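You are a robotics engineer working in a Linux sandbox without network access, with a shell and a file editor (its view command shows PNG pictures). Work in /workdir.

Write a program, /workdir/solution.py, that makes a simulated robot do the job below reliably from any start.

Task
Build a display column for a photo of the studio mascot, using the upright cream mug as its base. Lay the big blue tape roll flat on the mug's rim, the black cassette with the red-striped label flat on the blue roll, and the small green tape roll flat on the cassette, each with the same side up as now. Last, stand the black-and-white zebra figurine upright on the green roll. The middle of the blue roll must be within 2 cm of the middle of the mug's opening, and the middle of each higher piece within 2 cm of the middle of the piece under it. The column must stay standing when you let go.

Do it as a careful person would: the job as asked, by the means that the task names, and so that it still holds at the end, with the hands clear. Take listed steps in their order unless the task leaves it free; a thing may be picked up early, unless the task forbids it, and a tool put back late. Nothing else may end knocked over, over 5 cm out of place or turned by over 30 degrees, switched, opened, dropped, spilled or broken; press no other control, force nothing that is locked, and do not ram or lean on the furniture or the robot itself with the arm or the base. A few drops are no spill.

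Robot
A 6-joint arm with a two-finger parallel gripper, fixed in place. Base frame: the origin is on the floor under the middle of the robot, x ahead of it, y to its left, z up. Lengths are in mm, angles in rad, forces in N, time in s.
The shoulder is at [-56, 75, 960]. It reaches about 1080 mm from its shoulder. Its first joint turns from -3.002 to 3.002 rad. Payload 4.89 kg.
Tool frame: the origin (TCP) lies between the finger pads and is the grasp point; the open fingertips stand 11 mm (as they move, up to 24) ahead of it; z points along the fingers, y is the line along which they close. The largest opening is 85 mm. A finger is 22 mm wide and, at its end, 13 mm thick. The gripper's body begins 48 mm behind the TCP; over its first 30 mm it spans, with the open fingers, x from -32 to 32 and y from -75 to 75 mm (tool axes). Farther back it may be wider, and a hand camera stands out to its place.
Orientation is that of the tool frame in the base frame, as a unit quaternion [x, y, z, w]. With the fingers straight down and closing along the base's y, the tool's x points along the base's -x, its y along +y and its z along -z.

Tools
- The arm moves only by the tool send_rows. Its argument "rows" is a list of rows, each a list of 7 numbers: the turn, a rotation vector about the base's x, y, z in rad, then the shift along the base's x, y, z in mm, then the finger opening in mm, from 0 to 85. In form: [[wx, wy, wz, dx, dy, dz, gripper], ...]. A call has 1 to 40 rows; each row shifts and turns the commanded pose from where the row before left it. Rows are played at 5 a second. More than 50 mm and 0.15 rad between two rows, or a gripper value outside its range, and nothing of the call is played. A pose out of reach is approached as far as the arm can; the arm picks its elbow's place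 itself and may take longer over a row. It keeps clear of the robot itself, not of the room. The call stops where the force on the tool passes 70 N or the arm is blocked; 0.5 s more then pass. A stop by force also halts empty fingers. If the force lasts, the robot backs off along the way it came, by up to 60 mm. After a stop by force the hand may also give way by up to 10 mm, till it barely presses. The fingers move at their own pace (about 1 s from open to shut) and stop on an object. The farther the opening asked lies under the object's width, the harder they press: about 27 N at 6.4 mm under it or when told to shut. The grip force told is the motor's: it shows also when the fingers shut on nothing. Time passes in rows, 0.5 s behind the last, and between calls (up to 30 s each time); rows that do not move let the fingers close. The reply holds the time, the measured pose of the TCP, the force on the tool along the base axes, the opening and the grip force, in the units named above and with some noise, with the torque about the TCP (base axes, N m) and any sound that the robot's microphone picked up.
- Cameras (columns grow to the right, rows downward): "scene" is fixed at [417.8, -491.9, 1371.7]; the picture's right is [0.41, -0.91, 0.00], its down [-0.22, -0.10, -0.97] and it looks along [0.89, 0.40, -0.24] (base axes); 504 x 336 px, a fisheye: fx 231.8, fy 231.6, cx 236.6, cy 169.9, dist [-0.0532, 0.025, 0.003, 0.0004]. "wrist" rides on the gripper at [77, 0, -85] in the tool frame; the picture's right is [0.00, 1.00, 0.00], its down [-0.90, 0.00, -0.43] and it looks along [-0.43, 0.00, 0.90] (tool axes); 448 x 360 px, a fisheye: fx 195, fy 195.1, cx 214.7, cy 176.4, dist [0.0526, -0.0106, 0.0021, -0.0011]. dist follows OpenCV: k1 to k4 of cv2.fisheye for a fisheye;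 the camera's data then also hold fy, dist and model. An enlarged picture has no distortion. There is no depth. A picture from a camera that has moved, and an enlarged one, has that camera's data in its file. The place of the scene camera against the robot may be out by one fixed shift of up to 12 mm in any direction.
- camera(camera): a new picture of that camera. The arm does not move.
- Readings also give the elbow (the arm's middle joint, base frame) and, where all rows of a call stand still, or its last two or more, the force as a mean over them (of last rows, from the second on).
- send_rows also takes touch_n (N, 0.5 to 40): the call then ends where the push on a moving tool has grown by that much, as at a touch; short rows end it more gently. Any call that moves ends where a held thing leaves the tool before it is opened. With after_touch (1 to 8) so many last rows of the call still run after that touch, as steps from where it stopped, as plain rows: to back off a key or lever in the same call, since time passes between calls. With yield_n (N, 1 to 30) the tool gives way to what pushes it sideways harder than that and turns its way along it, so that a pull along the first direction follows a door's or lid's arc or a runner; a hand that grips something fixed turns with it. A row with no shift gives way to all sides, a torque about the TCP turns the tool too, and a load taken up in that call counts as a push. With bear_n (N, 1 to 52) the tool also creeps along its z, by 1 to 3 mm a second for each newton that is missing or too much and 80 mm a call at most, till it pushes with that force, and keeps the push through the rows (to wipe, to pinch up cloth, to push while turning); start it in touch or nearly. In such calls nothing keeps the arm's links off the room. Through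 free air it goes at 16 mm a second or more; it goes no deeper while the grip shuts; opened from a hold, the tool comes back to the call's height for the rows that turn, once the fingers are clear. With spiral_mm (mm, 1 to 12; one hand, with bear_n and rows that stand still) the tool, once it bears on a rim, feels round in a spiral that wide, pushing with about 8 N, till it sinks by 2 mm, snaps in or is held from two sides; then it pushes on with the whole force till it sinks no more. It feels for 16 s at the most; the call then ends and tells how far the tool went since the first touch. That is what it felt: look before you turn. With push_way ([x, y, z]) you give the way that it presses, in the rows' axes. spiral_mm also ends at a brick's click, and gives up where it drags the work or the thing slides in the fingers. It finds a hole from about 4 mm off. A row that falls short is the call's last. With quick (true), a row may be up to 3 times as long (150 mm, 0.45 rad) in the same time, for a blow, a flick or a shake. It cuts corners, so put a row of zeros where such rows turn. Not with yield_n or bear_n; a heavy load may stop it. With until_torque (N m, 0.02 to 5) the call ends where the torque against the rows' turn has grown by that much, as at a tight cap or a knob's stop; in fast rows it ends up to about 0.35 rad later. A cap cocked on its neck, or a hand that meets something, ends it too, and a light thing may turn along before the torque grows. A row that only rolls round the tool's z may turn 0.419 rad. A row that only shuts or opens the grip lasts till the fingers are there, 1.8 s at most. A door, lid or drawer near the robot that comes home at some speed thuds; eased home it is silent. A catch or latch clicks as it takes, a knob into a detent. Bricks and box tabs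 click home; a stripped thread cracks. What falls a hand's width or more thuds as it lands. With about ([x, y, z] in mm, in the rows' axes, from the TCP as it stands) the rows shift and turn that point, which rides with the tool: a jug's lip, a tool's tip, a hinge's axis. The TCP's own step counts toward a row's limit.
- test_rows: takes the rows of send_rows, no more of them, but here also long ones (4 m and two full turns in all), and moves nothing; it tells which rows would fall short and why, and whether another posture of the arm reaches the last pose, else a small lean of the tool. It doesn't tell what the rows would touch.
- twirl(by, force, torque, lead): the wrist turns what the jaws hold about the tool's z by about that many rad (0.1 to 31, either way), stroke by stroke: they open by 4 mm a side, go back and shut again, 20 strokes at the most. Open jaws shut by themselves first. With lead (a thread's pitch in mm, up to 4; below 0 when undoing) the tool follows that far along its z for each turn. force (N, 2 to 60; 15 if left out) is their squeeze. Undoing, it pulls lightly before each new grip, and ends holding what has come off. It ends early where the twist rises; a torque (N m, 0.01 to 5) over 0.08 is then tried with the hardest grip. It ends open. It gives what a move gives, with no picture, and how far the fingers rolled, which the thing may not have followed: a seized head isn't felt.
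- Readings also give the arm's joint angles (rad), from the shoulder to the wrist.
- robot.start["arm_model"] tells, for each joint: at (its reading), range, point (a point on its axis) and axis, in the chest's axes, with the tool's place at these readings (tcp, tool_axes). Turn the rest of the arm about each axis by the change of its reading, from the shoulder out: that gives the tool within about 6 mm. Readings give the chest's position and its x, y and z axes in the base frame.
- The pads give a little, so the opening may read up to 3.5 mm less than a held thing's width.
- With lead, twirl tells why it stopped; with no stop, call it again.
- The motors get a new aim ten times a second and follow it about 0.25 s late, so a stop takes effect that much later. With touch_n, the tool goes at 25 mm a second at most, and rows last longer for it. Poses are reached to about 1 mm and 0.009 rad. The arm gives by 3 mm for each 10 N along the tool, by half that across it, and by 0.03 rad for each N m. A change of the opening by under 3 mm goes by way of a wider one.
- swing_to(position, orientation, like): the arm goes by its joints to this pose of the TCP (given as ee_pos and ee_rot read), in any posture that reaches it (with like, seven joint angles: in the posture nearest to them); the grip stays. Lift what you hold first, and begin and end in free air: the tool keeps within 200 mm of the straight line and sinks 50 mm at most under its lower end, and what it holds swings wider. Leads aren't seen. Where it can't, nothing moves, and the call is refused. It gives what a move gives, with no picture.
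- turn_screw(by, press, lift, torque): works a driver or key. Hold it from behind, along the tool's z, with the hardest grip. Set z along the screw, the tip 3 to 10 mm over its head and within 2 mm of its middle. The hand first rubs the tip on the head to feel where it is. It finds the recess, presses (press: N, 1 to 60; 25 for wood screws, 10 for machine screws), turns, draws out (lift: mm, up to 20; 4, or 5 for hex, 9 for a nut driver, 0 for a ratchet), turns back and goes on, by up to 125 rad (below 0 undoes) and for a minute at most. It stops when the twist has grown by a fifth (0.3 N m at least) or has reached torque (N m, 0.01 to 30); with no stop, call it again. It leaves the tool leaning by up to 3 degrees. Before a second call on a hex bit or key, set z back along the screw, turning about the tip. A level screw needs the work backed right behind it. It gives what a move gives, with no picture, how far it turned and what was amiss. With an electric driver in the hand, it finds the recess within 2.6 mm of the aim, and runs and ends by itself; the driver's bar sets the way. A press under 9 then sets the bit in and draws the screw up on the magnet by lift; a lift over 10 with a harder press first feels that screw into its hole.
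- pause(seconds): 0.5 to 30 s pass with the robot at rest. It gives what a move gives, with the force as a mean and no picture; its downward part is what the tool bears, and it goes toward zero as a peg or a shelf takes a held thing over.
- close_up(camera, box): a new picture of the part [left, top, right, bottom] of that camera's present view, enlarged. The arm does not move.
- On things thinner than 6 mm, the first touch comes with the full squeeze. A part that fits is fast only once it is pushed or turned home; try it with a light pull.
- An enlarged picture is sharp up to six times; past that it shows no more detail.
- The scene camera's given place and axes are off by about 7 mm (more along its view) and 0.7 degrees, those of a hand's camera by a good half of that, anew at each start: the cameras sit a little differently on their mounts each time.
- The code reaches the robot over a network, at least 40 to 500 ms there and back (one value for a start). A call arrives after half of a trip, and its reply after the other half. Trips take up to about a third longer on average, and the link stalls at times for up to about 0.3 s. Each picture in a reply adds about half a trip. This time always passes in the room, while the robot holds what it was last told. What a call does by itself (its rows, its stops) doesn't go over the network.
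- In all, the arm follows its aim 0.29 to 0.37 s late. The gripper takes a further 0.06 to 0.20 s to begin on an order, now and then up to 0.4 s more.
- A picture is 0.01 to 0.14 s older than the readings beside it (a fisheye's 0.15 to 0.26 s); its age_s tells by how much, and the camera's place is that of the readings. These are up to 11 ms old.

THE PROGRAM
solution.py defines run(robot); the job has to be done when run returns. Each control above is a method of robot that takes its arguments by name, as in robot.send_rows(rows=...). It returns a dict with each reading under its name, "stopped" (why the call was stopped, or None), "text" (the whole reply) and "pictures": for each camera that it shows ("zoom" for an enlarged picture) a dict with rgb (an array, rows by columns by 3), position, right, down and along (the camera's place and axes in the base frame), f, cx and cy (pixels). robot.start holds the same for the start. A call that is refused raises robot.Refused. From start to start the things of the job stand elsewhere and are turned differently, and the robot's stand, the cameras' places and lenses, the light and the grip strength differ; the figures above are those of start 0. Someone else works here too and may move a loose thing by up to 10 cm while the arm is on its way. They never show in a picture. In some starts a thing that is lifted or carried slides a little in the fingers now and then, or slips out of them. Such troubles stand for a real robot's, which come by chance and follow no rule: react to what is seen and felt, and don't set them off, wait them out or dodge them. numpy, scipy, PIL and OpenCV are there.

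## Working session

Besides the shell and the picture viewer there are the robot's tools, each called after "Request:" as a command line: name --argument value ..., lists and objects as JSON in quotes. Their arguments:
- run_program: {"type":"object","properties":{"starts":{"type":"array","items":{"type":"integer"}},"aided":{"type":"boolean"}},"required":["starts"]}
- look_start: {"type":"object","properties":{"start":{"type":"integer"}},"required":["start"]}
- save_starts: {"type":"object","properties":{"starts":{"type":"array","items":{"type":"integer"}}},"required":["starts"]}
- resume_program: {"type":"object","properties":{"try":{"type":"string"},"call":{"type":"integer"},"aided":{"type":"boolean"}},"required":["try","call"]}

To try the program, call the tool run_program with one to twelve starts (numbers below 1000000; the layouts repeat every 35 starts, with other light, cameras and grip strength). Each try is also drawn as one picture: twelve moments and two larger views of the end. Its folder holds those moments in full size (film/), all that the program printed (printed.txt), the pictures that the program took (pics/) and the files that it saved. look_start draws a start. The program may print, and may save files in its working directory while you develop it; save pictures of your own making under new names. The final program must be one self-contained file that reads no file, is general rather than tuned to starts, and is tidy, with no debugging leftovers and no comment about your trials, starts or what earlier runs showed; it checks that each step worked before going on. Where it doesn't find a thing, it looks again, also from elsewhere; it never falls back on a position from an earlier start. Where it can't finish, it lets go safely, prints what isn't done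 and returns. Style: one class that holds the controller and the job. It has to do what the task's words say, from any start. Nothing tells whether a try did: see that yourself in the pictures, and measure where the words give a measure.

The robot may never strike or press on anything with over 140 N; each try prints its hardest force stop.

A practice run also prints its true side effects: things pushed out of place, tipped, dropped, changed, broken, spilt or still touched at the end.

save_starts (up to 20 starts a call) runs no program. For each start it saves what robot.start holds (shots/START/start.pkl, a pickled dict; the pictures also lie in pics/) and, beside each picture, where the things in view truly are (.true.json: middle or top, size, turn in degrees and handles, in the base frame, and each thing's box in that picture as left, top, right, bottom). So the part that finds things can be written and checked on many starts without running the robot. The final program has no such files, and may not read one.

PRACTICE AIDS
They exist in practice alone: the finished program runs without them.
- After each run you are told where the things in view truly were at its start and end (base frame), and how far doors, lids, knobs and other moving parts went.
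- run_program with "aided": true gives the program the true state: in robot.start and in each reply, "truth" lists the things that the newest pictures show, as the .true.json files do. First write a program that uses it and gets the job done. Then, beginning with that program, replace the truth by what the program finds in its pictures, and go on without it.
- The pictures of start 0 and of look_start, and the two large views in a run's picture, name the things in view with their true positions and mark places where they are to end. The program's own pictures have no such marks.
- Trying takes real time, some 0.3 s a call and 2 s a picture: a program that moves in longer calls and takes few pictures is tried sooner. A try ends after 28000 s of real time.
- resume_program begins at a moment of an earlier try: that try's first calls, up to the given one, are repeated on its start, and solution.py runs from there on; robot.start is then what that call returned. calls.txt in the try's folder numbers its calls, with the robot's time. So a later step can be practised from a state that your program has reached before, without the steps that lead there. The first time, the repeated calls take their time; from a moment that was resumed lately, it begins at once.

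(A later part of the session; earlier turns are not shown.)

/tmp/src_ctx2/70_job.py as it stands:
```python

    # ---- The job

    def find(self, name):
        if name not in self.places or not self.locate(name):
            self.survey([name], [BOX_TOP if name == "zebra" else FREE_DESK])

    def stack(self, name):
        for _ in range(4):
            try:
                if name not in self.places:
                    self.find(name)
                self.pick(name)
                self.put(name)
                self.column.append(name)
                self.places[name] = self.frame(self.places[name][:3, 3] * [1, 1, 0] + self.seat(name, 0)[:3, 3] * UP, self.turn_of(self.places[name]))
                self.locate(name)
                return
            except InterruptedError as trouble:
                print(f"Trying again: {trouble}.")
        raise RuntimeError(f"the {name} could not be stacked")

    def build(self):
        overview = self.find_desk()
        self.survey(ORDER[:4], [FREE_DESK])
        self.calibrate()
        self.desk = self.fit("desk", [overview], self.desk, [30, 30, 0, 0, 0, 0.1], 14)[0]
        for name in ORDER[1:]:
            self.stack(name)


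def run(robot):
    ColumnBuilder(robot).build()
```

```bash
cd /workdir; cat src/20_motion.py src/30_camera.py src/40_marks.py
```

```text
    # ---- Moving

    def send(self, poses, settle=2, **options):
        """Leads the tool from where it is through poses, a row each. Returns why it was stopped, if it was."""
        poses = [self.tool(), *poses]
        rows = [[*Rotation.from_matrix(b[:3, :3] @ a[:3, :3].T).as_rotvec().tolist(),
                 *(b - a)[:3, 3].tolist(), self.grip] for a, b in zip(poses, poses[1:])]
        rows += [[0, 0, 0, 0, 0, 0, self.grip]] * settle
        for first in range(0, len(rows), 40):
            self.reading = self.robot.send_rows(rows=rows[first:first + 40], **options)
            if self.held and self.reading["opening"] < 0.4 * self.width:
                name = self.held[0]
                self.held, self.places[name] = None, self.landing(self.tool() @ self.held[1])
                raise InterruptedError(f"the {name} slipped out of the fingers")
            if self.reading["stopped"]:
                return self.reading["stopped"]
            if "out of reach" in self.reading["text"] and np.linalg.norm((poses[-1] - self.tool())[:3, 3]) > 4:
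                return NO_WAY
        return None

    @staticmethod
    def line(start, end, step):
        """Poses along the straight way from start (left out) to end."""
        turn = Rotation.from_matrix(end[:3, :3] @ start[:3, :3].T).as_rotvec()
        count = int(max(np.linalg.norm((end - start)[:3, 3]) / step, np.linalg.norm(turn) * 300 / step)) + 1
        shares = np.linspace(0, 1, count + 1)[1:]
        poses = start + shares[:, None, None] * (end - start)
        poses[:, :3, :3] = Rotation.from_rotvec(shares[:, None] * turn).as_matrix() @ start[:3, :3]
        return poses

    def slide(self, pose, step=15, exact=False, **options):
        """A straight move; if exact, what is missed is made up for."""
        stopped = self.send(self.line(self.tool(), pose, step), **options)
        for _ in range(3 if exact else 0):
            if stopped or np.linalg.norm((pose - self.tool())[:3, 3]) < 0.7:
                break
            stopped = self.send(self.line(self.tool(), pose, step), **options)
        return stopped

    def set_grip(self, opening):
        self.grip = float(opening)
        self.send([], settle=3)

    def joint_line(self, start, end, step):
        """Joint angles from start (left out) to end, about step mm apart at the tool."""
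        poses = self.forward(np.linspace(start, end, 33))[0]
        shift = np.linalg.norm(np.diff(poses[:, :3, 3], axis=0), axis=1)
        turn = Rotation.from_matrix(poses[1:, :3, :3] @ np.swapaxes(poses[:-1, :3, :3], 1, 2)).magnitude()
        count = int(32 * max(shift.max(), 270 * turn.max()) / step) + 1
        return np.linspace(start, end, count + 1)[1:]

    def route(self, start, goal, margin=28):
        """Joint-space waypoints from start to goal that keep the margin, or what the two ends allow near them."""
        nodes = np.array([start, goal])
        ends, end_room = self.forward(nodes)[0][:, :3, 3], self.clearance(nodes) - 2

        def roomy(joints):
            places = self.forward(joints)[0][:, :3, 3]
            needed = (end_room + 0.1 * np.linalg.norm(places[:, None] - ends, axis=-1)).min(1)
            off_base = np.linalg.norm((places - self.base)[:, :2], axis=1) > 290
            return off_base & (self.clearance(joints) >= np.minimum(margin, needed))

        @functools.cache
        def free(a, b):
            return roomy(self.joint_line(nodes[a], nodes[b], 12)).all()

        if free(0, 1):
            return [goal]
        count = 1200
        shares = self.random.uniform(-0.5, 1.5, (count, 1)).clip(0, 1).repeat(6, 1)
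        shares[::3, 0] = self.random.uniform(0, 1, count // 3)
        offsets = self.random.uniform(30, 330, (count, 1)) * self.random.uniform([-1, -0.6, -0.1], [0.1, 0.6, 1], (count, 3))
        poses = self.shifted(self.forward(start + shares * (goal - start))[0], offsets @ self.desk[:3, :3].T)
        vias, reached = self.inverse(poses, np.sign(goal[4]))
        nodes = np.concatenate([nodes, vias[reached][roomy(vias[reached])]])
        costs = np.sum(((nodes[:, None] - nodes) * [6, 5, 3, 2, 2, 1]) ** 2, -1) + 0.1
        for _ in range(40):
            towards_goal = dijkstra(costs, indices=1, return_predecessors=True)[1]
            path = [0]
            while path[-1] != 1:
                path.append(towards_goal[path[-1]])
            blocked = [step for step in itertools.pairwise(path) if not free(*step)]
            if not blocked:
                short = [0]
                while short[-1] != 1:
                    short.append(next(node for node in reversed(path) if free(short[-1], node)))
                return list(nodes[short[1:]])
            for a, b in blocked:
                costs[a, b] = costs[b, a] = 1e9
        return None

    def lookout(self, heading):
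        """A tool pose high up, near the robot and clear of its mast, from which the camera sees along a heading."""
        bearing = np.clip(heading, -0.75, 0.6)
        return self.hand_pose(self.base + [390 * np.cos(bearing), 390 * np.sin(bearing), 340], heading, 0.3)

    def travel(self, pose, posture=1):
        """Goes through free air to a pose. Returns why it did not get there, if it did not."""
        if np.sign(self.joints()[4]) != posture:
            stopped = self.flip_wrist(posture)
            if stopped:
                return stopped
        goal, reached = self.inverse(pose, posture)
        return self.drive(goal) if reached else NO_WAY

    def drive(self, goal):
        """Goes through free air to joint angles of the same posture. Returns why it did not, if it did not."""
        waypoints = self.route(self.joints(), goal)
        if waypoints is None:
            return NO_WAY
        way = np.concatenate([self.joint_line(a, b, 36) for a, b in itertools.pairwise([self.joints(), *waypoints])])
        return self.send(self.forward(way)[0], settle=3)

    def flip_wrist(self, posture):
        """Takes the wrist into its other posture, high above the desk. Returns why it did not, if it did not."""
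        ways = []
        for heading in (0, -0.3, 0.3, -0.6):
            plain = self.inverse(self.lookout(heading))[0]
            ways.append(self.joint_line(*[np.array([*plain[:3], -0.6, -plain[4], 0]), plain][::posture], 36))
        way = max(ways, key=lambda way: self.clearance(way, enough=100).min())
        if self.clearance(way).min() < 30:
            return NO_WAY
        before, after = way[way[:, 4] * posture < -0.3], way[way[:, 4] * posture > 0.3]
        return (self.drive(before[0]) or self.send(self.forward(before[1:])[0]) or self.swing(after[0])
                or self.send(self.forward(after[1:])[0]))

    def swing(self, joints):
        pose = self.forward(joints)[0]
        self.reading = self.robot.swing_to(position=pose[:3, 3].tolist(), like=np.insert(joints, 2, 0).tolist(),
                                           orientation=Rotation.from_matrix(pose[:3, :3]).as_quat().tolist())
        return self.reading["stopped"]

    def rank(self, ways, costs, opening=None, touched=(), least=4, posture=1):
        """Sorts ways (rows of tool poses) by their cost, the room along them and the arm's travel to them.
        Returns the numbers and the costs of those that can be reached with the least room.
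        A held piece is taken to stay in the hand for the first two poses of a way."""
        joints, reached = self.inverse(ways, posture)
        numbers = np.flatnonzero(reached.all(1))
        room = np.full(len(ways), 35.0)
        for k in reversed(range(ways.shape[1])):
            if len(numbers):
                here = self.clearance(joints[numbers, k], opening, touched, 35, laden=k < 2)
                room[numbers] = np.minimum(room[numbers], here)
                numbers = numbers[room[numbers] >= least]
        first = joints[numbers, 0]
        costs = (costs[numbers] + 20 / room[numbers] + 0.12 * np.linalg.norm(first - self.joints(), axis=1)
                 + 0.15 * np.maximum(np.abs(first[:, 5]) - 1.6, 0) + np.maximum(0.6 - first[:, 2], 0))
        return numbers[costs.argsort()], np.sort(costs)

    def go_to_any(self, poses, posture=1):
        """Goes to the first of the poses to which there is a way, and returns its number."""
        for number, pose in enumerate(poses[:8]):
            stopped = self.travel(pose, posture)
            if not stopped:
                return number
            if stopped != NO_WAY:
                raise InterruptedError(f"the arm was stopped on its way: {stopped}")
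        return None

    # ---- Pictures

    @staticmethod
    def camera_pose(picture):
        pose = np.eye(4)
        pose[:3] = np.column_stack([picture[key] for key in ("right", "down", "along", "position")])
        return pose

    def eye(self, picture, mount_error=None):
        """Where the hand camera truly was for a picture."""
        return self.camera_pose(picture) @ self.nudge(self.mount_error if mount_error is None else mount_error)

    @staticmethod
    def lens(picture, seen):
        """Pixels of points given in the camera's frame."""
        flat, depth = seen[..., :2], seen[..., 2:]
        if picture.get("model") == "fisheye":
            radius = np.linalg.norm(flat, axis=-1, keepdims=True) + 1e-9
            angle = np.arctan2(radius, depth)
            flat = flat * (angle / radius * np.polyval(np.float32([*picture["dist"][::-1], 1]), angle ** 2))
        else:
            flat = flat / np.maximum(depth, 1e-3)
        return flat * np.float32([picture["f"], picture.get("fy", picture["f"])]) + np.float32(
            [picture["cx"], picture["cy"]])

    def project(self, picture, points, mount_error=None):
        return self.lens(picture, self.apply(np.linalg.inv(self.eye(picture, mount_error)), points))

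    @staticmethod
    def sample(image, pixels):
        flat = np.clip(pixels, -50, 2000).astype(np.float32).reshape(len(pixels), -1, 2)
        return cv2.remap(image, flat, None, cv2.INTER_LINEAR).reshape(pixels.shape[:-1] + image.shape[2:])

    def prepare(self, picture):
        """Adds a picture's colours as floats and a mask of what is neither the hand nor the lens's rim."""
        height, width = picture["rgb"].shape[:2]
        clear = np.ones((height, width), np.float32)
        if picture.get("model") == "fisheye":
            rows, columns = np.indices((height, width))
            clear[np.hypot(columns - picture["cx"], rows - picture["cy"]) > 1.13 * picture["f"]] = 0
        to_camera = np.linalg.inv(self.mount @ self.nudge(self.mount_error))
        for part in self.hand_parts(np.clip(self.reading["opening"], 0, 85))[:11]:
            seen = self.apply(to_camera, part)
            pixels = np.clip(self.lens(picture, seen[seen[:, 2] > 8]), -5000, 5000)
            cv2.fillConvexPoly(clear, cv2.convexHull(pixels.astype(np.int32)), 0)
        grow = 2 * int(picture["f"] * 0.015) + 1
        return dict(picture, colour=picture["rgb"] + np.float32(12), clear=cv2.erode(clear, np.ones((grow, grow))))

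    def look(self):
        return self.prepare(self.robot.camera(camera="wrist")["pictures"]["wrist"])

    def look_closely(self, points):
        """An enlarged picture that holds the points."""
        wide = self.robot.start["pictures"]["wrist"]
        eye = self.tool() @ self.mount @ self.nudge(self.mount_error)
        pixels = self.lens(wide, self.apply(np.linalg.inv(eye), points))
        size = np.array(wide["rgb"].shape[1::-1])
        half = np.clip(np.ptp(pixels, axis=0).max() / 2 + 4, 36, 150)
        middle = np.clip((pixels.min(0) + pixels.max(0)) / 2, half, size - half)
        box = np.concatenate([middle - half, middle + half]).round().astype(int).tolist()
        return self.prepare(self.robot.close_up(camera="wrist", box=box)["pictures"]["zoom"])

    # ---- What the things look like

    def make_marks(self):
        """Points on each thing's colour edges, in its own frame. A mark has six rows: its place, the way along
        the edge, the way out across it, the normals of two faces (it shows where just one of them does) and
        the weights of the colour that lies inside."""
        def ring(radius, count):
            angles = np.arange(count) * 2 * np.pi / count
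            out = np.stack([np.cos(angles), np.sin(angles), 0 * angles], -1)
            return radius * out, out

        def path(corners, spacing):
            """Points along a line through corners; outside is on its right."""
            points, out = [], []
            for a, b in zip(np.insert(corners[:-1], 2, 0, axis=1), np.insert(corners[1:], 2, 0, axis=1)):
                length = np.linalg.norm(b - a)
                count = max(int(length / spacing), 1)
                points += [a + (b - a) * (k + 0.5) / count for k in range(count)]
                out += [np.cross(b - a, UP) / length] * count
            return np.array(points), np.array(out)

        def marks(*rows):
            return np.stack(np.broadcast_arrays(*rows), 1)

        def flat(shape, height, colour):
            points, out = shape
            return marks(points + height * UP, np.cross(UP, out), out, UP, 0 * UP, colour)

        def brim(shape, height, face, colour):
            points, out = shape
            return marks(points + height * UP, np.cross(UP, out), (out + face) / 2 ** 0.5, face, out, colour)

        def walled(shape, height, colour):
            return [brim(shape, height, UP, colour), brim(shape, 0, -UP, colour)]

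        def oblong(half, low, high):
            return path([(-half, low), (half, low), (half, high), (-half, high), (-half, low)], 9)

        def stripes(sections, table, axes):
            along, middle, radius = np.transpose(sections)
            for (width, corners), side in itertools.product(table, (1, -1)):
                angle, at = (np.interp(np.linspace(0, len(corners) - 1, 200), range(len(corners)), values)
                             for values in np.transpose(corners))
                normal = np.stack([np.cos(np.radians(angle)), side * np.sin(np.radians(angle)), 0 * at], -1)
                points = np.interp(at, along, radius)[:, None] * normal + np.stack(
                    [np.interp(at, along, middle), 0 * at, at], -1)
                way = np.gradient(points, axis=0)
                steps = np.linalg.norm(way, axis=1)
                some = np.searchsorted(steps.cumsum(), np.arange(2, steps.sum(), 6))
                points, way, normal = (rows[some][:, axes] for rows in (points, way / steps[:, None], normal + 0.2 * UP))
                for out in (np.cross(way, normal), np.cross(normal, way)):
                    yield marks(points + width / 2 * out, way, 0.6 * out, normal, 0 * UP, -BRIGHT)

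        mouth = ring(35.5, 20)
        keyboard = path([(80, -629), (67, -1050), (179, -1054), (192, -627), (80, -629)], 40)
        found = {
            "desk": [flat(path([(170, 0), (0, 0), (0, -320)], 14), DESK_TOP, 2 * BRIGHT), flat(keyboard, 812, PALE),
                     flat(path([(200, -462), (197, -615)], 20), DESK_TOP, -BRIGHT),
                     flat(path([(214, -630), (208, -970)], 60), DESK_TOP, -BRIGHT)],
            "mug": [*walled(ring(39.4, 56), 94, PALE), brim((mouth[0], -mouth[1]), 94.5, UP, 2 * BRIGHT)],
            "blue roll": [*walled(ring(56, 48), 25, BLUE), flat(ring(41, 40), 25, -BLUE)],
            "cassette": [*walled(oblong(49.8, -31.8, 31.6), 8.7, -BRIGHT), flat(oblong(45.2, 15.2, 29.7), 8.7, BRIGHT),
                         flat(oblong(45.2, -14.7, -2.5), 8.7, RED + BRIGHT)],
            "green roll": [*walled(ring(31, 40), 19, GREEN), flat(ring(20.2, 24), 19, -GREEN)],
            "zebra": [*stripes(NECK, NECK_STRIPES, [0, 1, 2]), *stripes(HEAD, HEAD_STRIPES, [2, 1, 0])],
        }
        return {name: np.concatenate(parts) for name, parts in found.items()}
```

```bash
cd /workdir; cat src/50_finding.py src/55_looking.py
```

```text
    # ---- Finding things

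    def showing(self, marks, picture, poses):
        """Which of a thing's marks face the camera, for each of its poses."""
        eyes = np.einsum("...i,...ij", self.eye(picture)[:3, 3] - poses[..., :3, 3], poses[..., :3, :3])
        first, second = (eyes @ marks[:, k].T - np.sum(marks[:, k] * marks[:, 0], -1) for k in (3, 4))
        grazing = 0.25 * np.linalg.norm(eyes - marks[:, 0].mean(0), axis=-1, keepdims=True) * ~marks[:, 4].any(-1)
        return (first > grazing) != (second > 0)

    def hidden(self, eye, points, without, by_held=True):
        """Which points lie behind the furniture, another thing or what the hand holds."""
        obstacles = self.obstacles(without) if self.desk is not None else []
        if by_held and self.held and self.held[0] not in without:
            obstacles += self.prisms(SOLIDS[self.held[0]], self.tool() @ self.held[1])
        rays = points[:, None] + np.linspace(0.17, 1, 40)[:, None] ** 2 * (eye - points)[:, None]
        return self.gap(rays, 0, obstacles, 1) < 0

    def score(self, marks, picture, poses, span):
        """For each pose, how well the colours span mm to either side of the marks agree with them; 1 at best."""
        marks = marks[self.showing(marks, picture, poses[::len(poses) // 200 + 1]).any(0)]
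        points = np.concatenate([marks[:, 0] - span * marks[:, 2], marks[:, 0] + span * marks[:, 2]])
        points = np.float32(np.insert(points, 3, 1, axis=1))
        to_camera = np.linalg.inv(self.eye(picture))
        distance = np.median(np.linalg.norm(self.apply(to_camera, self.apply(poses[len(poses) // 2], marks[:, 0])), axis=1))
        blur = np.clip(0.4 * span * picture["f"] / distance, 0.3, 8)
        image = np.dstack([np.log(cv2.GaussianBlur(picture["colour"], (0, 0), blur)), picture["clear"]])
        scores = []
        for some in np.array_split(poses, len(poses) // 1500 + 1):
            seen = (np.float32(to_camera @ some)[:, :3].reshape(-1, 4) @ points.T).reshape(len(some), 3, -1)
            inside, outside = np.split(self.sample(image, self.lens(picture, seen.swapaxes(1, 2))), 2, axis=1)
            showing = self.showing(marks, picture, some)
            clear = showing & (inside[..., 3] + outside[..., 3] > 1.99)
            contrast = np.clip(np.einsum("nmk,mk->nm", (inside - outside)[..., :3], np.float32(marks[:, 5])), -0.7, 0.7)
            scores.append(np.sum(contrast * clear, 1) / (0.35 * (showing.sum(1) + clear.sum(1)) + 1))
        return np.concatenate(scores)

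    def trace(self, name, picture, pose, reach):
        """Looks for each mark's edge within reach mm of where the pose puts it. Returns the marks that have one,
        the rays to their edges in the camera's frame, the size of a pixel there, and how many marks are in view."""
        eye = self.eye(picture)
        marks = self.marks[name][self.showing(self.marks[name], picture, pose)]
        under = self.column[:self.column.index(name)] if name in self.column else ()
        marks = marks[~self.hidden(eye[:3, 3], self.apply(pose, marks[:, 0]), (name, "desk", *under))]
        if name == "zebra":
            rays = marks[:, :1] + np.linspace(0, 0.5, 30)[:, None] * (np.linalg.solve(pose, eye)[:3, 3] - marks[:, :1])
            depth = np.linalg.norm(rays[:, :, None] - ZEBRA_BALLS[:, :3], axis=-1) / ZEBRA_BALLS[:, 3]
            marks = marks[np.all(depth > 0.85, axis=(1, 2))]
        if not len(marks):
            return marks, np.zeros((0, 3)), np.zeros(0), 0
        to_camera = np.linalg.inv(eye) @ pose
        points = self.apply(to_camera, marks[:, 0])
        along, out = marks[:, 1] @ to_camera[:3, :3].T, marks[:, 2] @ to_camera[:3, :3].T
        across = np.cross(points, along)
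        across *= (np.sign(np.sum(across * out, 1)) / np.linalg.norm(across, axis=1))[:, None]
        pixel = np.linalg.norm(points, axis=1) / picture["f"]
        step = max(0.5 * np.median(pixel), 0.2)
        count = int(reach / step) + 2
        offsets = np.arange(-count - 5, count + 6) * step
        spots = (points[:, None, None] + offsets[:, None, None] * across[:, None, None]
                 + np.linspace(-5, 5, 5)[:, None] * step * along[:, None, None])
        pixels = self.lens(picture, spots)
        clear = self.sample(picture["clear"], pixels).min(2)[:, 5:-5] > 0.99
        colour = self.sample(picture["colour"], pixels).mean(2)
        change = gaussian_filter1d(colour, 2, axis=1, order=1) / (gaussian_filter1d(colour, 5, axis=1) + 1)
        slope = -6 * np.einsum("nmk,nk->nm", change, marks[:, 5])[:, 5:-5]
        peaks = (slope[:, 1:-1] > np.maximum(slope[:, :-2], slope[:, 2:])) & clear[:, 1:-1]
        worth = np.minimum(slope[:, 1:-1], 0.8) * peaks * (1 - 0.5 * (offsets[6:-6] / offsets[6]) ** 2)
        best = worth.argmax(1)
        before, peak, after = (slope[np.arange(len(marks)), best + k] for k in range(3))
        offset = offsets[6 + best] + 0.5 * step * (after - before) / np.maximum(2 * peak - before - after, 1e-6)
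        found = worth.max(1) > 0.13
        return marks[found], (points + offset[:, None] * across)[found], pixel[found], np.sum(clear[:, count] | found)

    def fit(self, name, pictures, pose, freedom, reach=5, calibrate=False):
        """Moves a pose, by about freedom at most, until the marks lie on their edges. Returns it, the share of
        the marks in view that do, and their number. With calibrate, the camera's seat is fitted too."""
        spread = np.concatenate([freedom, MOUNT_SPREAD * calibrate])
        free = spread > 0
        values = np.concatenate([np.zeros(6), self.mount_error])
        pivot = self.tool() if self.held and self.held[0] == name else pose

        def moved():
            return pivot @ self.nudge(values[:6]) @ np.linalg.solve(pivot, pose)

        def misses(scaled):
            values[free] = scaled * spread[free]
            result = []
            for picture, (marks, rays, pixel, _) in zip(pictures, traces):
                to_camera = np.linalg.inv(self.eye(picture, values[6:])) @ moved()
                normals = np.cross(rays, marks[:, 1] @ to_camera[:3, :3].T)
                miss = np.sum(self.apply(to_camera, marks[:, 0]) * normals, 1) / np.linalg.norm(normals, axis=1)
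                result.append(miss / np.maximum(pixel, 0.9))
            return np.concatenate(result)

        def residuals(scaled, tolerance):
            miss = misses(scaled)
            return np.concatenate([miss / (1 + (miss / tolerance) ** 2) ** 0.375, 0.7 * scaled])

        for share in (1, 0.6, 0.35):
            traces = [self.trace(name, picture, moved(), reach * share) for picture in pictures]
            scaled = least_squares(residuals, values[free] / spread[free], args=(2 * share,), max_nfev=30).x
            agree = int(np.sum(np.abs(misses(scaled)) < 1))
            self.mount_error = values[6:].copy()
        return moved(), agree / max(sum(trace[3] for trace in traces), 1), agree

    def search(self, name, picture, poses, span, freedom, tries=3):
        """Fits a thing from the best few of the poses. Returns the best fit."""
        if len(poses) > 6000:
            scores = self.score(self.marks[name][::len(self.marks[name]) // 28], picture, poses, span)
            poses = poses[scores.argsort()[-6000:]]
        scores = self.score(self.marks[name], picture, poses, span)
        ends = self.marks[name][::len(self.marks[name]) // 6, 0]
        fits = []
        for _ in range(tries):
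            pose = poses[scores.argmax()]
            fits.append(self.fit(name, [picture], pose, freedom, reach=1.5 * span))
            scores[np.linalg.norm(self.apply(poses, ends) - self.apply(pose, ends), axis=-1).max(1) < 3 * span] = -1
        return max(fits, key=self.merit)

    @staticmethod
    def merit(fit):
        _, share, count = fit
        return share * count ** 0.5

    def sight_desk(self, picture, roll):
        """Looks for the desk about the place where the blue roll lies on it."""
        spots = self.grid(np.arange(-400, -20, 14), np.arange(40, 640, 14), [0])
        turns = self.frame(roll * [1, 1, 0], np.radians(np.arange(0, 360, 2.5)))
        poses = (turns[:, None] @ self.frame(spots)).reshape(-1, 4, 4)
        ahead = np.sum((poses[:, :3, 3] - self.base) * poses[:, :3, 0], 1)
        return self.search("desk", picture, poses[(ahead > 150) & (ahead < 800)], 12, [30, 30, 0, 0, 0, 0.1])

    def sight_roll(self, picture):
        """Looks for the blue roll at the desk's height, anywhere within reach."""
        spots = self.grid(*[np.arange(-1100, 1100, 5)] * 2, [DESK_TOP]) + self.base * [1, 1, 0]
        blue = np.log(picture["colour"]) @ BLUE
        blue = cv2.dilate(np.float32(blue > np.median(blue) + 0.3) * picture["clear"], np.ones((5, 5)))
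        band = np.array([[48, 0, 25], [0, 48, 25], [-48, 0, 25], [0, -48, 25]])
        spots = spots[self.sample(blue, self.project(picture, spots.reshape(440, -1, 1, 3) + band)).sum(-1).ravel() > 1.5]
        return self.search("blue roll", picture, self.frame(spots), 4, ON_TABLE) if len(spots) else (None, 0, 0)

    # ---- Looking

    def glare(self, target, eyes):
        """How strongly the lamp shines back from a level face at the target into each eye, from 0 to 1."""
        mirrored = (target - self.apply(self.desk, LAMP)) * [1, 1, -1]
        rays = eyes - target
        angle = np.arccos(rays @ mirrored / np.linalg.norm(rays, axis=-1) / np.linalg.norm(mirrored))
        return np.clip(1.5 - angle / 0.35, 0, 1)

    def view(self, name, points, distances, earlier, slants=(0, 0.2, 0.4)):
        """Takes the camera to where it sees the points well, and otherwise than from the earlier tool poses.
        A slant is the angle between the fingers and the line of sight. What the hand holds stays level."""
        target = points.mean(0)
        if self.held:
            headings, slants, distances = self.grid(np.arange(24) * np.pi / 12, [-0.1], np.add(distances, 40)).T
            poses = self.frame(0 * UP, headings) @ np.linalg.inv(self.held[1])
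        else:
            tilts = (0, 0.3, 0.6, 0.95) if name == "zebra" else (0, 0.3, 0.6)
            headings, tilts, slants, distances = self.grid(np.arange(18) * np.pi / 9, tilts, slants, distances).T
            poses = self.hand_pose(0 * UP, headings, tilts)
        rays = np.cos(slants)[:, None] * poses[:, :3, 2] - np.sin(slants)[:, None] * poses[:, :3, 0]
        eyes = target - distances[:, None] * rays
        poses[:, :3, 3] = eyes - poses[:, :3, :3] @ self.mount[:3, 3]
        steep = 0.9 if name == "zebra" else 0.1
        costs = np.abs(np.arccos(np.clip(-rays[:, 2], -1, 1)) - steep) + 1.5 * self.glare(target, eyes) + distances / 400
        for pose in earlier:
            costs += 1.5 * np.maximum(poses[:, :3, 1] @ pose[:3, 1], 0) ** 2
        numbers, costs = self.rank(poses[:, None], costs, least=14)
        some = points[::len(points) // 12 + 1]
        costs = costs[:60] + [3 * self.hidden(eye, some, (name, "desk"), False).mean() for eye in eyes[numbers[:60]]]
        arrived = self.go_to_any(poses[numbers[costs.argsort()]]) is not None
        earlier.append(self.tool())
        return arrived

    def around(self, pose, reach, step, turns):
        """Level poses on a square grid about a pose."""
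        steps = np.arange(-(reach // step), reach // step + 1) * step
        x, y, turn = self.grid(steps, steps, turns).T
        return self.frame(pose[:3, 3] + np.stack([x, y, 0 * x], -1), self.turn_of(pose) + turn)

    def turns(self, name, reach=np.pi):
        """The turns at which to look for a thing, up to reach either way."""
        step = TURN_STEP.get(name, 9)
        return np.arange(-(reach // step), reach // step + 1) * step

    def is_good(self, name, fit):
        _, share, count = fit
        return share > 0.65 and count > 35 if name == "zebra" else share > 0.55 and count > 0.15 * len(self.marks[name])

    def believe(self, name, fit):
        """Takes a fit for the thing's place if it is a good one."""
        if self.is_good(name, fit):
            self.places[name] = fit[0]
        return self.is_good(name, fit)

    def observe(self, name, reach=14, freedom=ON_TABLE):
        """Measures a thing from where the hand is, if it lies within reach of where it is thought to be.
        Returns the picture in which it was found."""
        pose = self.places[name]
        picture = self.look_closely(self.apply(pose, self.outline(name, reach)))
        near = reach < 30
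        poses = self.around(pose, reach, 2 if near else 3.5, self.turns(name, 0.3 if near else np.pi))
        return picture if self.believe(name, self.search(name, picture, poses, 2 if near else 3, freedom)) else None

    def scan(self, names, spots):
        """Looks for things at all the spots from where the hand is, a patch at a time. Returns each one's best fit."""
        fits = {name: [] for name in names}
        patches = np.unique((spots - spots.min(0)) // 240, axis=0, return_inverse=True)[1].ravel()
        for patch in range(patches.max() + 1):
            some = spots[patches == patch]
            corners = self.apply(self.desk, self.grid(*zip(some.min(0) - [45, 45, 0], some.max(0) + [45, 45, 90])))
            picture = self.look_closely(corners)
            for name in names:
                poses = self.desk @ self.frame(some[:, None], self.turns(name)).reshape(-1, 4, 4)
                fits[name].append(self.search(name, picture, poses, 3, ON_TABLE, tries=2))
        return {name: max(fits[name], key=lambda fit: (self.is_good(name, fit), fit[1])) for name in names}

    def survey(self, names, areas):
        """Looks for things all over areas of the desk (x and y ranges, height), from one side after another."""
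        missing, earlier = list(names), []
        for name in missing:
            self.places.pop(name, None)
        for (xs, ys, height) in areas * 3:
            spots = self.grid(np.arange(*xs, 4), np.arange(*ys, 4), [height])
            spots = spots[self.gap(self.apply(self.desk, spots + 25 * UP)[:, None], 0, self.obstacles(ORDER), 20) > 15]
            if not self.view(missing[0], self.apply(self.desk, spots[::97]), (380, 460, 650), earlier, (0.2, 0.35)):
                continue
            for name, fit in sorted(self.scan(missing, spots).items(), key=lambda item: -item[1][1]):
                taken = any(np.linalg.norm((fit[0] - other)[:3, 3]) < 45 for other in self.places.values())
                if (fit[1] > 0.8 or not taken) and self.believe(name, fit):
                    missing.remove(name)
            if not missing:
                return
        raise RuntimeError(f"the {missing[0]} was not found")

    def locate(self, name):
        """Goes where a thing is well seen and measures it; looks farther afield if it has been moved."""
        earlier = []
        for _ in range(4):
            pose = self.places[name]
            self.view(name, self.apply(pose, self.outline(name, levels=(1,))), (170, 210, 260, 340), earlier)
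            if self.observe(name):
                return True
            if self.observe(name, 130):
                earlier = []
        return False

    def find(self, name):
        """Measures a thing where it was last seen, or else searches for it."""
        if name not in self.places or not self.locate(name):
            self.survey([name], [BOX_TOP, BOX_TOP, SHELF_TOP, FREE_DESK] if name == "zebra" else [FREE_DESK])

    def find_desk(self):
        """Draws the hand back and looks round for the blue roll, then for the desk under it."""
        picture = self.prepare(self.robot.start["pictures"]["wrist"])
        towards = self.tool()[:3, 3] - self.base
        for aside in (0, 0, 0.5, -0.5, 1, -1, 1.6, -1.6, 0):
            roll, share, count = self.sight_roll(picture)
            if share > 0.45 and count > 25:
                towards, aside = roll[:3, 3] - self.base, aside / 4
            heading = np.clip(np.arctan2(towards[1], towards[0]) + aside, -1.8, 1.8)
            goal = self.inverse(self.lookout(heading))[0]
            self.send(self.forward(self.joint_line(self.joints(), goal, 36))[0], settle=3)
            picture = self.look()
            roll, share, count = self.sight_roll(picture)
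            if share > 0.45 and count > 25:
                desk, share, count = self.sight_desk(picture, roll[:3, 3])
                if share > 0.6 and count > 34:
                    self.desk = desk
                    return picture
        raise RuntimeError("the desk with the blue roll was not found")

    def calibrate(self):
        """Finds the camera's true seat from views of the blue roll, near and far and from several sides."""
        name, pictures, earlier = "blue roll", [], []
        views = [((330, 380), (0, 0.1)), ((150, 180), (0.4, 0.5)), ((300, 350), (0.4, 0.5)), ((170, 210), (0, 0.1))]
        for distances, slants in views * 3:
            before = self.places[name]
            self.view(name, self.apply(before, self.outline(name, levels=(1,))), distances, earlier[-3:], slants)
            earlier.append(self.tool())
            picture = self.observe(name, 26, LOOSE)
            if picture:
                pictures.append(picture)
                self.places[name] = self.frame([*self.places[name][:2, 3], DESK_TOP])
            else:
                self.survey([name], [FREE_DESK])
            if len(pictures) >= 4:
                self.mount_error = np.zeros(6)
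                self.places[name] = self.fit(name, pictures[-4:], self.places[name], ON_TABLE, 14, calibrate=True)[0]
                fit = self.fit(name, pictures[-4:], self.places[name], ON_TABLE, calibrate=True)
                if fit[1] > 0.8 and self.believe(name, fit):
                    return
                self.mount_error = np.zeros(6)
        raise RuntimeError("the hand camera's seat could not be measured")
```

```bash
cd /workdir; cat src/60_handling.py src/70_job.py
```

```text
    # ---- Picking up and putting down

    def grasps(self, name):
        """Groups of ways to hold a piece: the width between the pads, tool poses in the piece's frame, their costs."""
        def pinch(width, point, heading, tilt, depth):
            poses = self.hand_pose(point, heading, tilt)
            return self.shifted(poses, (depth - self.tip_length(width))[:, None] * poses[:, :3, 2])

        if name == "zebra":
            heading, tilt, depth = self.grid((0, np.pi), np.arange(0, 0.7, 0.15), [11]).T
            yield 34, pinch(34, [0, 0, 50], heading, tilt, depth), tilt + heading / 3
            heading, tilt, depth = self.grid(np.radians(np.arange(-125, 126, 5)), (1.13, 1.25), (12, 9, 6, 4)).T
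            neck = np.outer(1.5 + depth * np.cos(tilt) + 11 * np.sin(tilt), UP)
            under_nose = np.maximum(np.abs(heading) - 1.2, 0) * (1 + 2 * np.cos(tilt))
            yield 44, pinch(44, neck, heading, tilt, depth), np.abs(np.abs(heading) - 1.2) + under_nose + 20 / depth
            return
        all_round = np.arange(36) * np.pi / 18
        width, lowest, choices = {
            "blue roll": (19, 4, (all_round, (0, 0.12), [0], (-47.3, 47.3))),
            "cassette": (64, 1.8, ((0, np.pi), np.arange(-0.3, 0.91, 0.1), (-24, -12, 0, 12, 24), [0])),
            "green roll": (62, 1.8, (all_round, np.arange(0, 0.91, 0.1), [0], [0])),
        }[name]
        heading, tilt, ahead, aside = self.grid(*choices).T
        tips = np.stack([ahead + 10 * np.sin(tilt), aside, lowest + 11 * np.abs(np.sin(tilt))], -1)
        tips = self.apply(self.frame(0 * UP, heading), tips[:, None])[:, 0]
        yield width, pinch(width, tips, heading, tilt, 0 * tilt), 1.2 * np.abs(tilt) + np.abs(ahead) / 15

    def backed(self, poses, *lengths):
        """For each tool pose, those that lie the lengths back along the fingers."""
        return poses[..., None, :, :] @ self.frame(-np.outer(lengths, UP))

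    def withdrawn(self, poses, *lengths):
        """Like backed, but a flat hand draws back almost level, so that it does not lift what overhangs the fingers."""
        back = -poses[..., None, :3, 2].copy()
        back[..., 2] *= np.where(back[..., 2] < 0.55, 0.25, 1)
        return self.shifted(self.backed(poses, *np.zeros(len(lengths))), np.reshape(lengths, (-1, 1)) * back)

    def above(self, name, poses):
        """Where a piece waits before it is lowered: higher up, and a little farther from the shelf."""
        return self.shifted(poses, self.desk[:3, :3] @ [-12, 0, HOVER[name]])

    def beneath(self, height):
        """The furniture and the things that reach no higher than a height."""
        tops = {name: box[-1] for name, box in FURNITURE.items()}
        tops.update({name: pose[2, 3] + HEIGHT[name] for name, pose in self.places.items()})
        return [name for name, top in tops.items() if top < height + 3]

    def plan_grasp(self, name):
        """The grasps that are open as things stand, best first: cost, grasp, width and the opening to come with."""
        place, plans = self.places[name], []
        for (width, grasps, costs), spare in itertools.product(self.grasps(name), (24, 12)):
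            ways = np.concatenate([self.backed(place @ grasps, 65), self.withdrawn(place @ grasps, 46, 23, 0)], 1)
            ways = np.concatenate([ways, self.shifted(ways[:, ::3], 12 * UP)], 1)
            costs = costs + self.glare(place[:3, 3], (ways[:, 0] @ self.mount)[:, :3, 3]) + 30 / spare
            opening = min(width + spare, 85)
            numbers, costs = self.rank(ways, costs, opening, (name, *self.beneath(place[2, 3])))
            plans += [(cost, grasps[number], width, opening) for number, cost in zip(numbers, costs)]
        plans.sort(key=lambda plan: plan[0])
        return sorted(self.with_putting(name, plans[:200]), key=lambda plan: plan[0]) if plans else []

    def with_putting(self, name, plans):
        """Adds to the plans' costs how tight it will be to set the piece on the column with their grasps."""
        seats = self.seat(name, np.arange(12) * np.pi / 6)
        tools = (seats @ np.array([plan[1] for plan in plans])[:, None]).reshape(-1, 4, 4)
        numbers, costs = self.rank_puts(name, tools, plans[0][2], seats[0, 2, 3])
        tightness = np.full(len(plans), 6.0)
        np.minimum.at(tightness, numbers // len(seats), costs - costs.min(initial=6))
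        return [(cost + more, *rest) for (cost, *rest), more in zip(plans, tightness)]

    def clearings(self, name):
        """Shifts that take a piece along the desk to where there is room to grip it, best first."""
        middle = self.places[name][:3, 3] + 10 * UP
        radius = np.linalg.norm(self.outline(name)[:, :2], axis=1).max()
        spots = self.apply(self.desk, self.grid(np.arange(70, 280, 25), np.arange(-600, -60, 25), [middle[2]]))
        others = self.obstacles((name, "desk"))
        paths = middle + np.linspace(0, 1, 20)[:, None] * (spots - middle)[:, None]
        free = self.gap(paths, 0, others, 100) > min(radius + 8, self.gap(paths[:1, :1], 0, others, 100)[0] - 1)
        room = self.gap(spots[:, None] + np.outer((0, 80, 160), UP), 0, others, radius + 50)
        costs = 0.12 * np.linalg.norm(spots - middle, axis=1) - room
        return (spots - middle)[free][costs[free].argsort()]

    def plan_pull(self, name):
        """Ways for the shut fingertips to hook into a roll and draw it out, best first, and the wrist's posture."""
        headings = self.turn_of(self.desk) + np.radians(np.arange(-70, 71, 10))
        heading, tilt, spin = self.grid(headings, np.radians(np.arange(28, 69, 4)), np.arange(16) * np.pi / 8).T
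        hooks, parts = self.hand_pose(0 * UP, heading, tilt) @ self.frame(0 * UP, spin), self.hand_parts(0)
        tips = self.apply(hooks, [[0, 0, self.tip_length(0) - 4]])[:, 0]
        tips[:, 2] = self.apply(hooks, np.concatenate(parts[:4]))[..., 2].min(1)
        hooks = self.shifted(hooks, self.places[name][:3, 3] + (HEIGHT[name] - 5) * UP - tips)
        roll = self.prisms(SOLIDS[name], self.places[name])
        beside = self.gap(self.apply(hooks, np.concatenate(parts[4:10])), 0, roll, 5)
        costs = 0.5 * tilt + 0.2 * (5 - beside) + self.random.uniform(0, 0.2, len(hooks))
        back = -self.frame(0 * UP, heading)[:, :3, 0]
        entry = [70 * back + 15 * UP, 35 * back + 10 * UP, 3 * back + 9 * UP, 0 * UP]
        for shift, (least, posture) in itertools.product(self.clearings(name)[:16:3], ((10, 1), (4, -1), (4, 1))):
            steps = entry + [shift / 3, shift * 2 / 3, shift, shift + 25 * UP]
            ways = np.stack([self.shifted(hooks, step) for step in steps], 1)[beside > -1]
            numbers = self.rank(ways, costs[beside > -1], 0, (name, "desk"), least, posture)[0]
            if len(numbers):
                return ways[numbers], posture
        return np.zeros((0, 1, 4, 4)), 1

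    def pull_out(self, name):
        """Draws a roll out of a place where it cannot be gripped."""
        before = self.places[name]
        ways, posture = self.plan_pull(name)
        self.set_grip(0)
        number = self.go_to_any(ways[:, 0], posture)
        if number is None:
            raise RuntimeError(f"there is no room to get at the {name}")
        if not self.observe(name) or self.apart(name, before, self.places[name]) > 8:
            raise InterruptedError(f"the {name} was not where it had been seen")
        entry, *inward, hook, _, _, end, clear = self.shifted(ways[number], (self.places[name] - before)[:3, 3])
        if any(self.slide(pose, step=4, touch_n=4) for pose in inward):
            self.send([*self.line(self.tool(), inward[0], 4), *self.line(inward[0], entry, 4)])
            raise InterruptedError(f"the hand met something on its way to the {name}")
        self.slide(hook, step=1.5, touch_n=2.5)
        stopped = self.slide(self.shifted(end, max(self.tool()[2, 3] - hook[2, 3], 0) * UP), step=4, touch_n=8)
        self.places[name] = self.shifted(self.places[name], (self.tool() - hook)[:3, 3] * [0.95, 0.95, 0])
        self.slide(self.shifted(self.tool(), 9 * UP) if stopped else clear, step=4, touch_n=8)

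    def approach(self, name):
        """Brings the open fingers up to a piece. Returns the grasp and the width for which they stand ready."""
        for _ in range(4):
            before, plans = self.places[name], self.plan_grasp(name)
            if name.endswith("roll") and (not plans or plans[0][0] > 4):
                self.pull_out(name)
                self.find(name)
                before, plans = self.places[name], self.plan_grasp(name)
            number = self.go_to_any([self.backed(before @ plan[1], 65)[0] for plan in plans[:8]])
            if number is None:
                distance = np.linalg.norm(before[:3, 3] - self.base)
                raise RuntimeError(f"the hand cannot reach the {name}, {distance:.0f} mm from the shoulder")
            _, grasp, width, opening = plans[number]
            self.set_grip(opening)
            if not self.observe(name):
                self.find(name)
            elif self.apart(name, before, self.places[name]) < 7:
                return grasp, width
        raise InterruptedError(f"the {name} could not be measured from close by")

    def pick(self, name):
        """Grips a piece and lifts it clear."""
        grasp, width = self.approach(name)
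        before, entry, opening = self.places[name], self.tool(), self.grip
        near, ready = self.withdrawn(before @ grasp, 46, 4)
        retreat = self.line(near, entry, 6)
        stopped = self.slide(near, step=8) or self.slide(ready, step=4, touch_n=5)
        if stopped or not self.observe(name) or self.apart(name, before, self.places[name]) > 7:
            self.send([*self.line(self.tool(), near, 6), *retreat])
            raise InterruptedError(f"the {name} was not between the fingers")
        self.slide(self.places[name] @ grasp, step=3, exact=True)
        self.set_grip(width + 7)
        self.set_grip(0)
        self.width = self.reading["opening"]
        if abs(self.width - width) > 7:
            self.set_grip(opening)
            self.send([*self.line(self.tool(), near, 6), *retreat])
            raise InterruptedError(f"the fingers did not close on the {name}")
        self.held = name, np.linalg.inv(self.tool()) @ self.places.pop(name)
        lifted = self.shifted(self.tool(), 12 * UP)
        self.send([*self.line(self.tool(), lifted, 4), *self.line(lifted, self.backed(lifted, 30)[0], 8)])
        self.check_hold()

    def check_hold(self):
        """Measures how the piece sits in the fingers now. Returns whether it was seen there."""
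        name, offset = self.held
        pose = self.tool() @ offset
        picture = self.look_closely(self.apply(pose, self.outline(name, 12)))
        fit = self.fit(name, [picture], pose, IN_HAND, 3)
        for doubtful, spread in ((0.76 if name == "zebra" else 0.88, SMALL_SLIDE), (0.72, LARGE_SLIDE)):
            if fit[1] < doubtful:
                slides = self.nudge(self.random.normal(0, spread, (int(4000 * spread[0]), 6)))
                slides = slides[slides[:, :3, 3] @ self.tool()[2, :3] < 0.6 * spread[0]]
                other = self.search(name, picture, self.tool() @ slides @ offset, 2, IN_HAND, tries=6)
                if self.merit(other) > 1.1 * self.merit(fit):
                    fit = self.fit(name, [picture], other[0], IN_HAND, 3)
        pose, share, count = fit
        if share < 0.65 or count < 20:
            return False
        self.held = name, np.linalg.inv(self.tool()) @ pose
        return True

    def rank_puts(self, name, tools, width, height):
        """Ranks tool poses at which to set a piece down at a height: come from above, let go, draw back."""
        ways = np.concatenate([self.above(name, tools)[:, None], self.withdrawn(tools, 0, 30, 60)], 1)
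        return self.rank(ways, np.zeros(len(ways)), min(width + 14, 85), (name, *self.beneath(height)))

    def plan_put(self, seats):
        """The numbers of the seats on which the held piece can be set down, best first."""
        return self.rank_puts(self.held[0], seats @ np.linalg.inv(self.held[1]), self.width, seats[0, 2, 3])[0]

    def hover(self, seats):
        """Takes the held piece to just above the best of the seats. Returns that seat, if there is room at any."""
        seats = seats[self.plan_put(seats)]
        number = self.go_to_any(self.above(self.held[0], seats) @ np.linalg.inv(self.held[1]))
        return None if number is None else seats[number]

    def lower(self, seat, leeway):
        """Sets the held piece on a seat by touch and lets go. If it does not rest there level, within leeway mm,
        lifts it again. Returns whether it has let go."""
        name = self.held[0]
        if not len(self.plan_put(seat[None])):
            return False
        pose = seat @ np.linalg.inv(self.held[1])
        self.slide(self.above(name, pose), step=8)
        touched = (self.slide(self.shifted(pose, 4 * UP), step=4, exact=True, touch_n=3)
                   or self.slide(self.shifted(self.tool(), -(7.5 + leeway) * UP), step=0.6, touch_n=2.5, settle=0))
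        self.check_hold()
        rest = np.linalg.solve(seat, self.tool() @ self.held[1])
        misses = np.hypot(*rest[:2, 3]), 0.7 * abs(rest[2, 3]), 44 * np.hypot(*rest[:2, 2])
        if not touched or max(misses) > leeway:
            self.slide(self.shifted(self.tool(), HOVER[name] * UP), step=5)
            return False
        self.held, self.places[name] = None, seat
        self.set_grip(min(self.width + 5, 85))
        self.set_grip(min(self.width + 14, 85))
        self.send(self.line(self.tool(), self.withdrawn(self.tool(), 60)[0], 6))
        return True

    def seat(self, name, turn):
        """Where a piece belongs on the column, at a turn. The zebra's head is ahead of its foot."""
        under = ORDER[ORDER.index(name) - 1]
        top = self.places[under][:3, 3] + HEIGHT[under] * UP
        return self.frame(top, turn) @ self.frame([-5 * (name == "zebra"), 0, 0])

    def put(self):
        """Sets the held piece on top of the column."""
        name = self.held[0]
        for attempt in range(4):
            if not self.check_column():
                raise InterruptedError("the column has lost a piece")
            seat = self.hover(self.seat(name, np.arange(36) * np.pi / 18)) if self.check_hold() else None
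            if seat is None:
                break
            if (self.column_stayed() or attempt % 2) and self.check_hold() and self.lower(seat, 0.65 * TOLERANCE[name]):
                return
        self.set_aside()
        raise InterruptedError(f"held like that, the {name} could not be set on the {self.column[-1]}")

    def set_aside(self):
        """Sets the held piece on a free part of the desk: level if it can, and else just as it hangs."""
        name = self.held[0]
        radius = np.linalg.norm(self.outline(name, levels=(-1,))[:24, :2], axis=1).max()
        spots = self.apply(self.desk, self.grid(np.arange(radius + 14, 230, 20), np.arange(-600, -64, 20), [DESK_TOP]))
        room = self.gap((spots + 8 * UP)[:, None], 0, self.obstacles(["desk"]), 200) - radius
        for least, leeway in ((55, 10), (35, 10), (15, 10), (15, 45), (5, 45)):
            if leeway > 10:
                hanging = self.tool() @ self.held[1]
                self.held = name, np.linalg.solve(self.tool(), self.frame(hanging[:3, 3], self.turn_of(hanging)))
            free = self.random.permutation(spots[room > least])[:30]
            seats = self.frame(free[:, None], np.arange(12) * np.pi / 6).reshape(-1, 4, 4)
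            seat = self.hover(seats) if len(seats) else None
            if seat is not None:
                if leeway == 10:
                    self.check_hold()
                if self.lower(seat, leeway):
                    return
                room[np.linalg.norm(spots - seat[:3, 3], axis=1) < 60] = 0
        raise RuntimeError(f"the {name} could not be set down on the desk")

    # ---- The job

    def off_seat(self, name):
        """How far a piece is from where it belongs on the column."""
        place = self.places[name]
        return np.linalg.norm((place - self.seat(name, self.turn_of(place)))[:3, 3])

    def column_stayed(self):
        """Whether the column is seen, from where the hand is, to stand where it was last measured."""
        for name in reversed(self.column):
            before = self.places[name]
            picture = self.look_closely(self.apply(before, self.outline(name, 14)))
            place, share, count = self.fit(name, [picture], before, ON_TABLE)
            if share > 0.6 and count > 11:
                return self.apart(name, before, place) < 6
        return False

    def check_column(self):
        """Goes and measures the column's top. Returns whether all that was stacked is still there."""
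        count = len(self.column)
        while len(self.column) > 1:
            *lower, name = self.column
            before = self.places[name]
            if self.locate(name):
                for other in lower:
                    self.places[other] = self.shifted(self.places[other], (self.places[name] - before)[:3, 3])
                return len(self.column) == count
            del self.places[self.column.pop()]
        self.find("mug")
        return count == 1

    def stack(self, name):
        """Gets the next piece onto the column, from wherever it is."""
        if self.held and self.held[0] != name:
            self.set_aside()
        if not self.held:
            self.find(name)
            if self.off_seat(name) > TOLERANCE[name]:
                self.pick(name)
        if self.held:
            self.put()
            self.find(name)
        if self.off_seat(name) > TOLERANCE[name]:
            raise InterruptedError(f"the {name} is {self.off_seat(name):.0f} mm off its seat")
        self.column.append(name)

    def build(self):
        overview = self.find_desk()
        self.survey(ORDER[:4], [FREE_DESK])
        self.calibrate()
        self.desk = self.fit("desk", [overview], self.desk, [30, 30, 0, 0, 0, 0.1], 14)[0]
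        troubles = 0
        while len(self.column) < len(ORDER):
            try:
                self.stack(ORDER[len(self.column)])
                if len(self.column) == len(ORDER):
                    self.check_column()
            except InterruptedError as trouble:
                troubles += 1
                if troubles > 12:
                    raise
                print(f"Trying again: {trouble}.")

    def stand_clear(self):
        """Puts down what the hand may still hold and draws it back."""
        if self.held:
            self.set_aside()
        if self.desk is not None:
            heading = self.turn_of(self.desk)
            self.go_to_any([self.lookout(heading + aside) for aside in (0, 0.4, -0.4)])

    def work(self):
        for step in (self.build, self.stand_clear):
            try:
                step()
            except (RuntimeError, InterruptedError, self.robot.Refused) as trouble:
                print(f"Stopped: {trouble}.")
        missing = ORDER[len(self.column):]
        print(f"Not done: {', '.join(missing)} not on the column." if missing else "The column stands.")


def run(robot):
    ColumnBuilder(robot).work()
```

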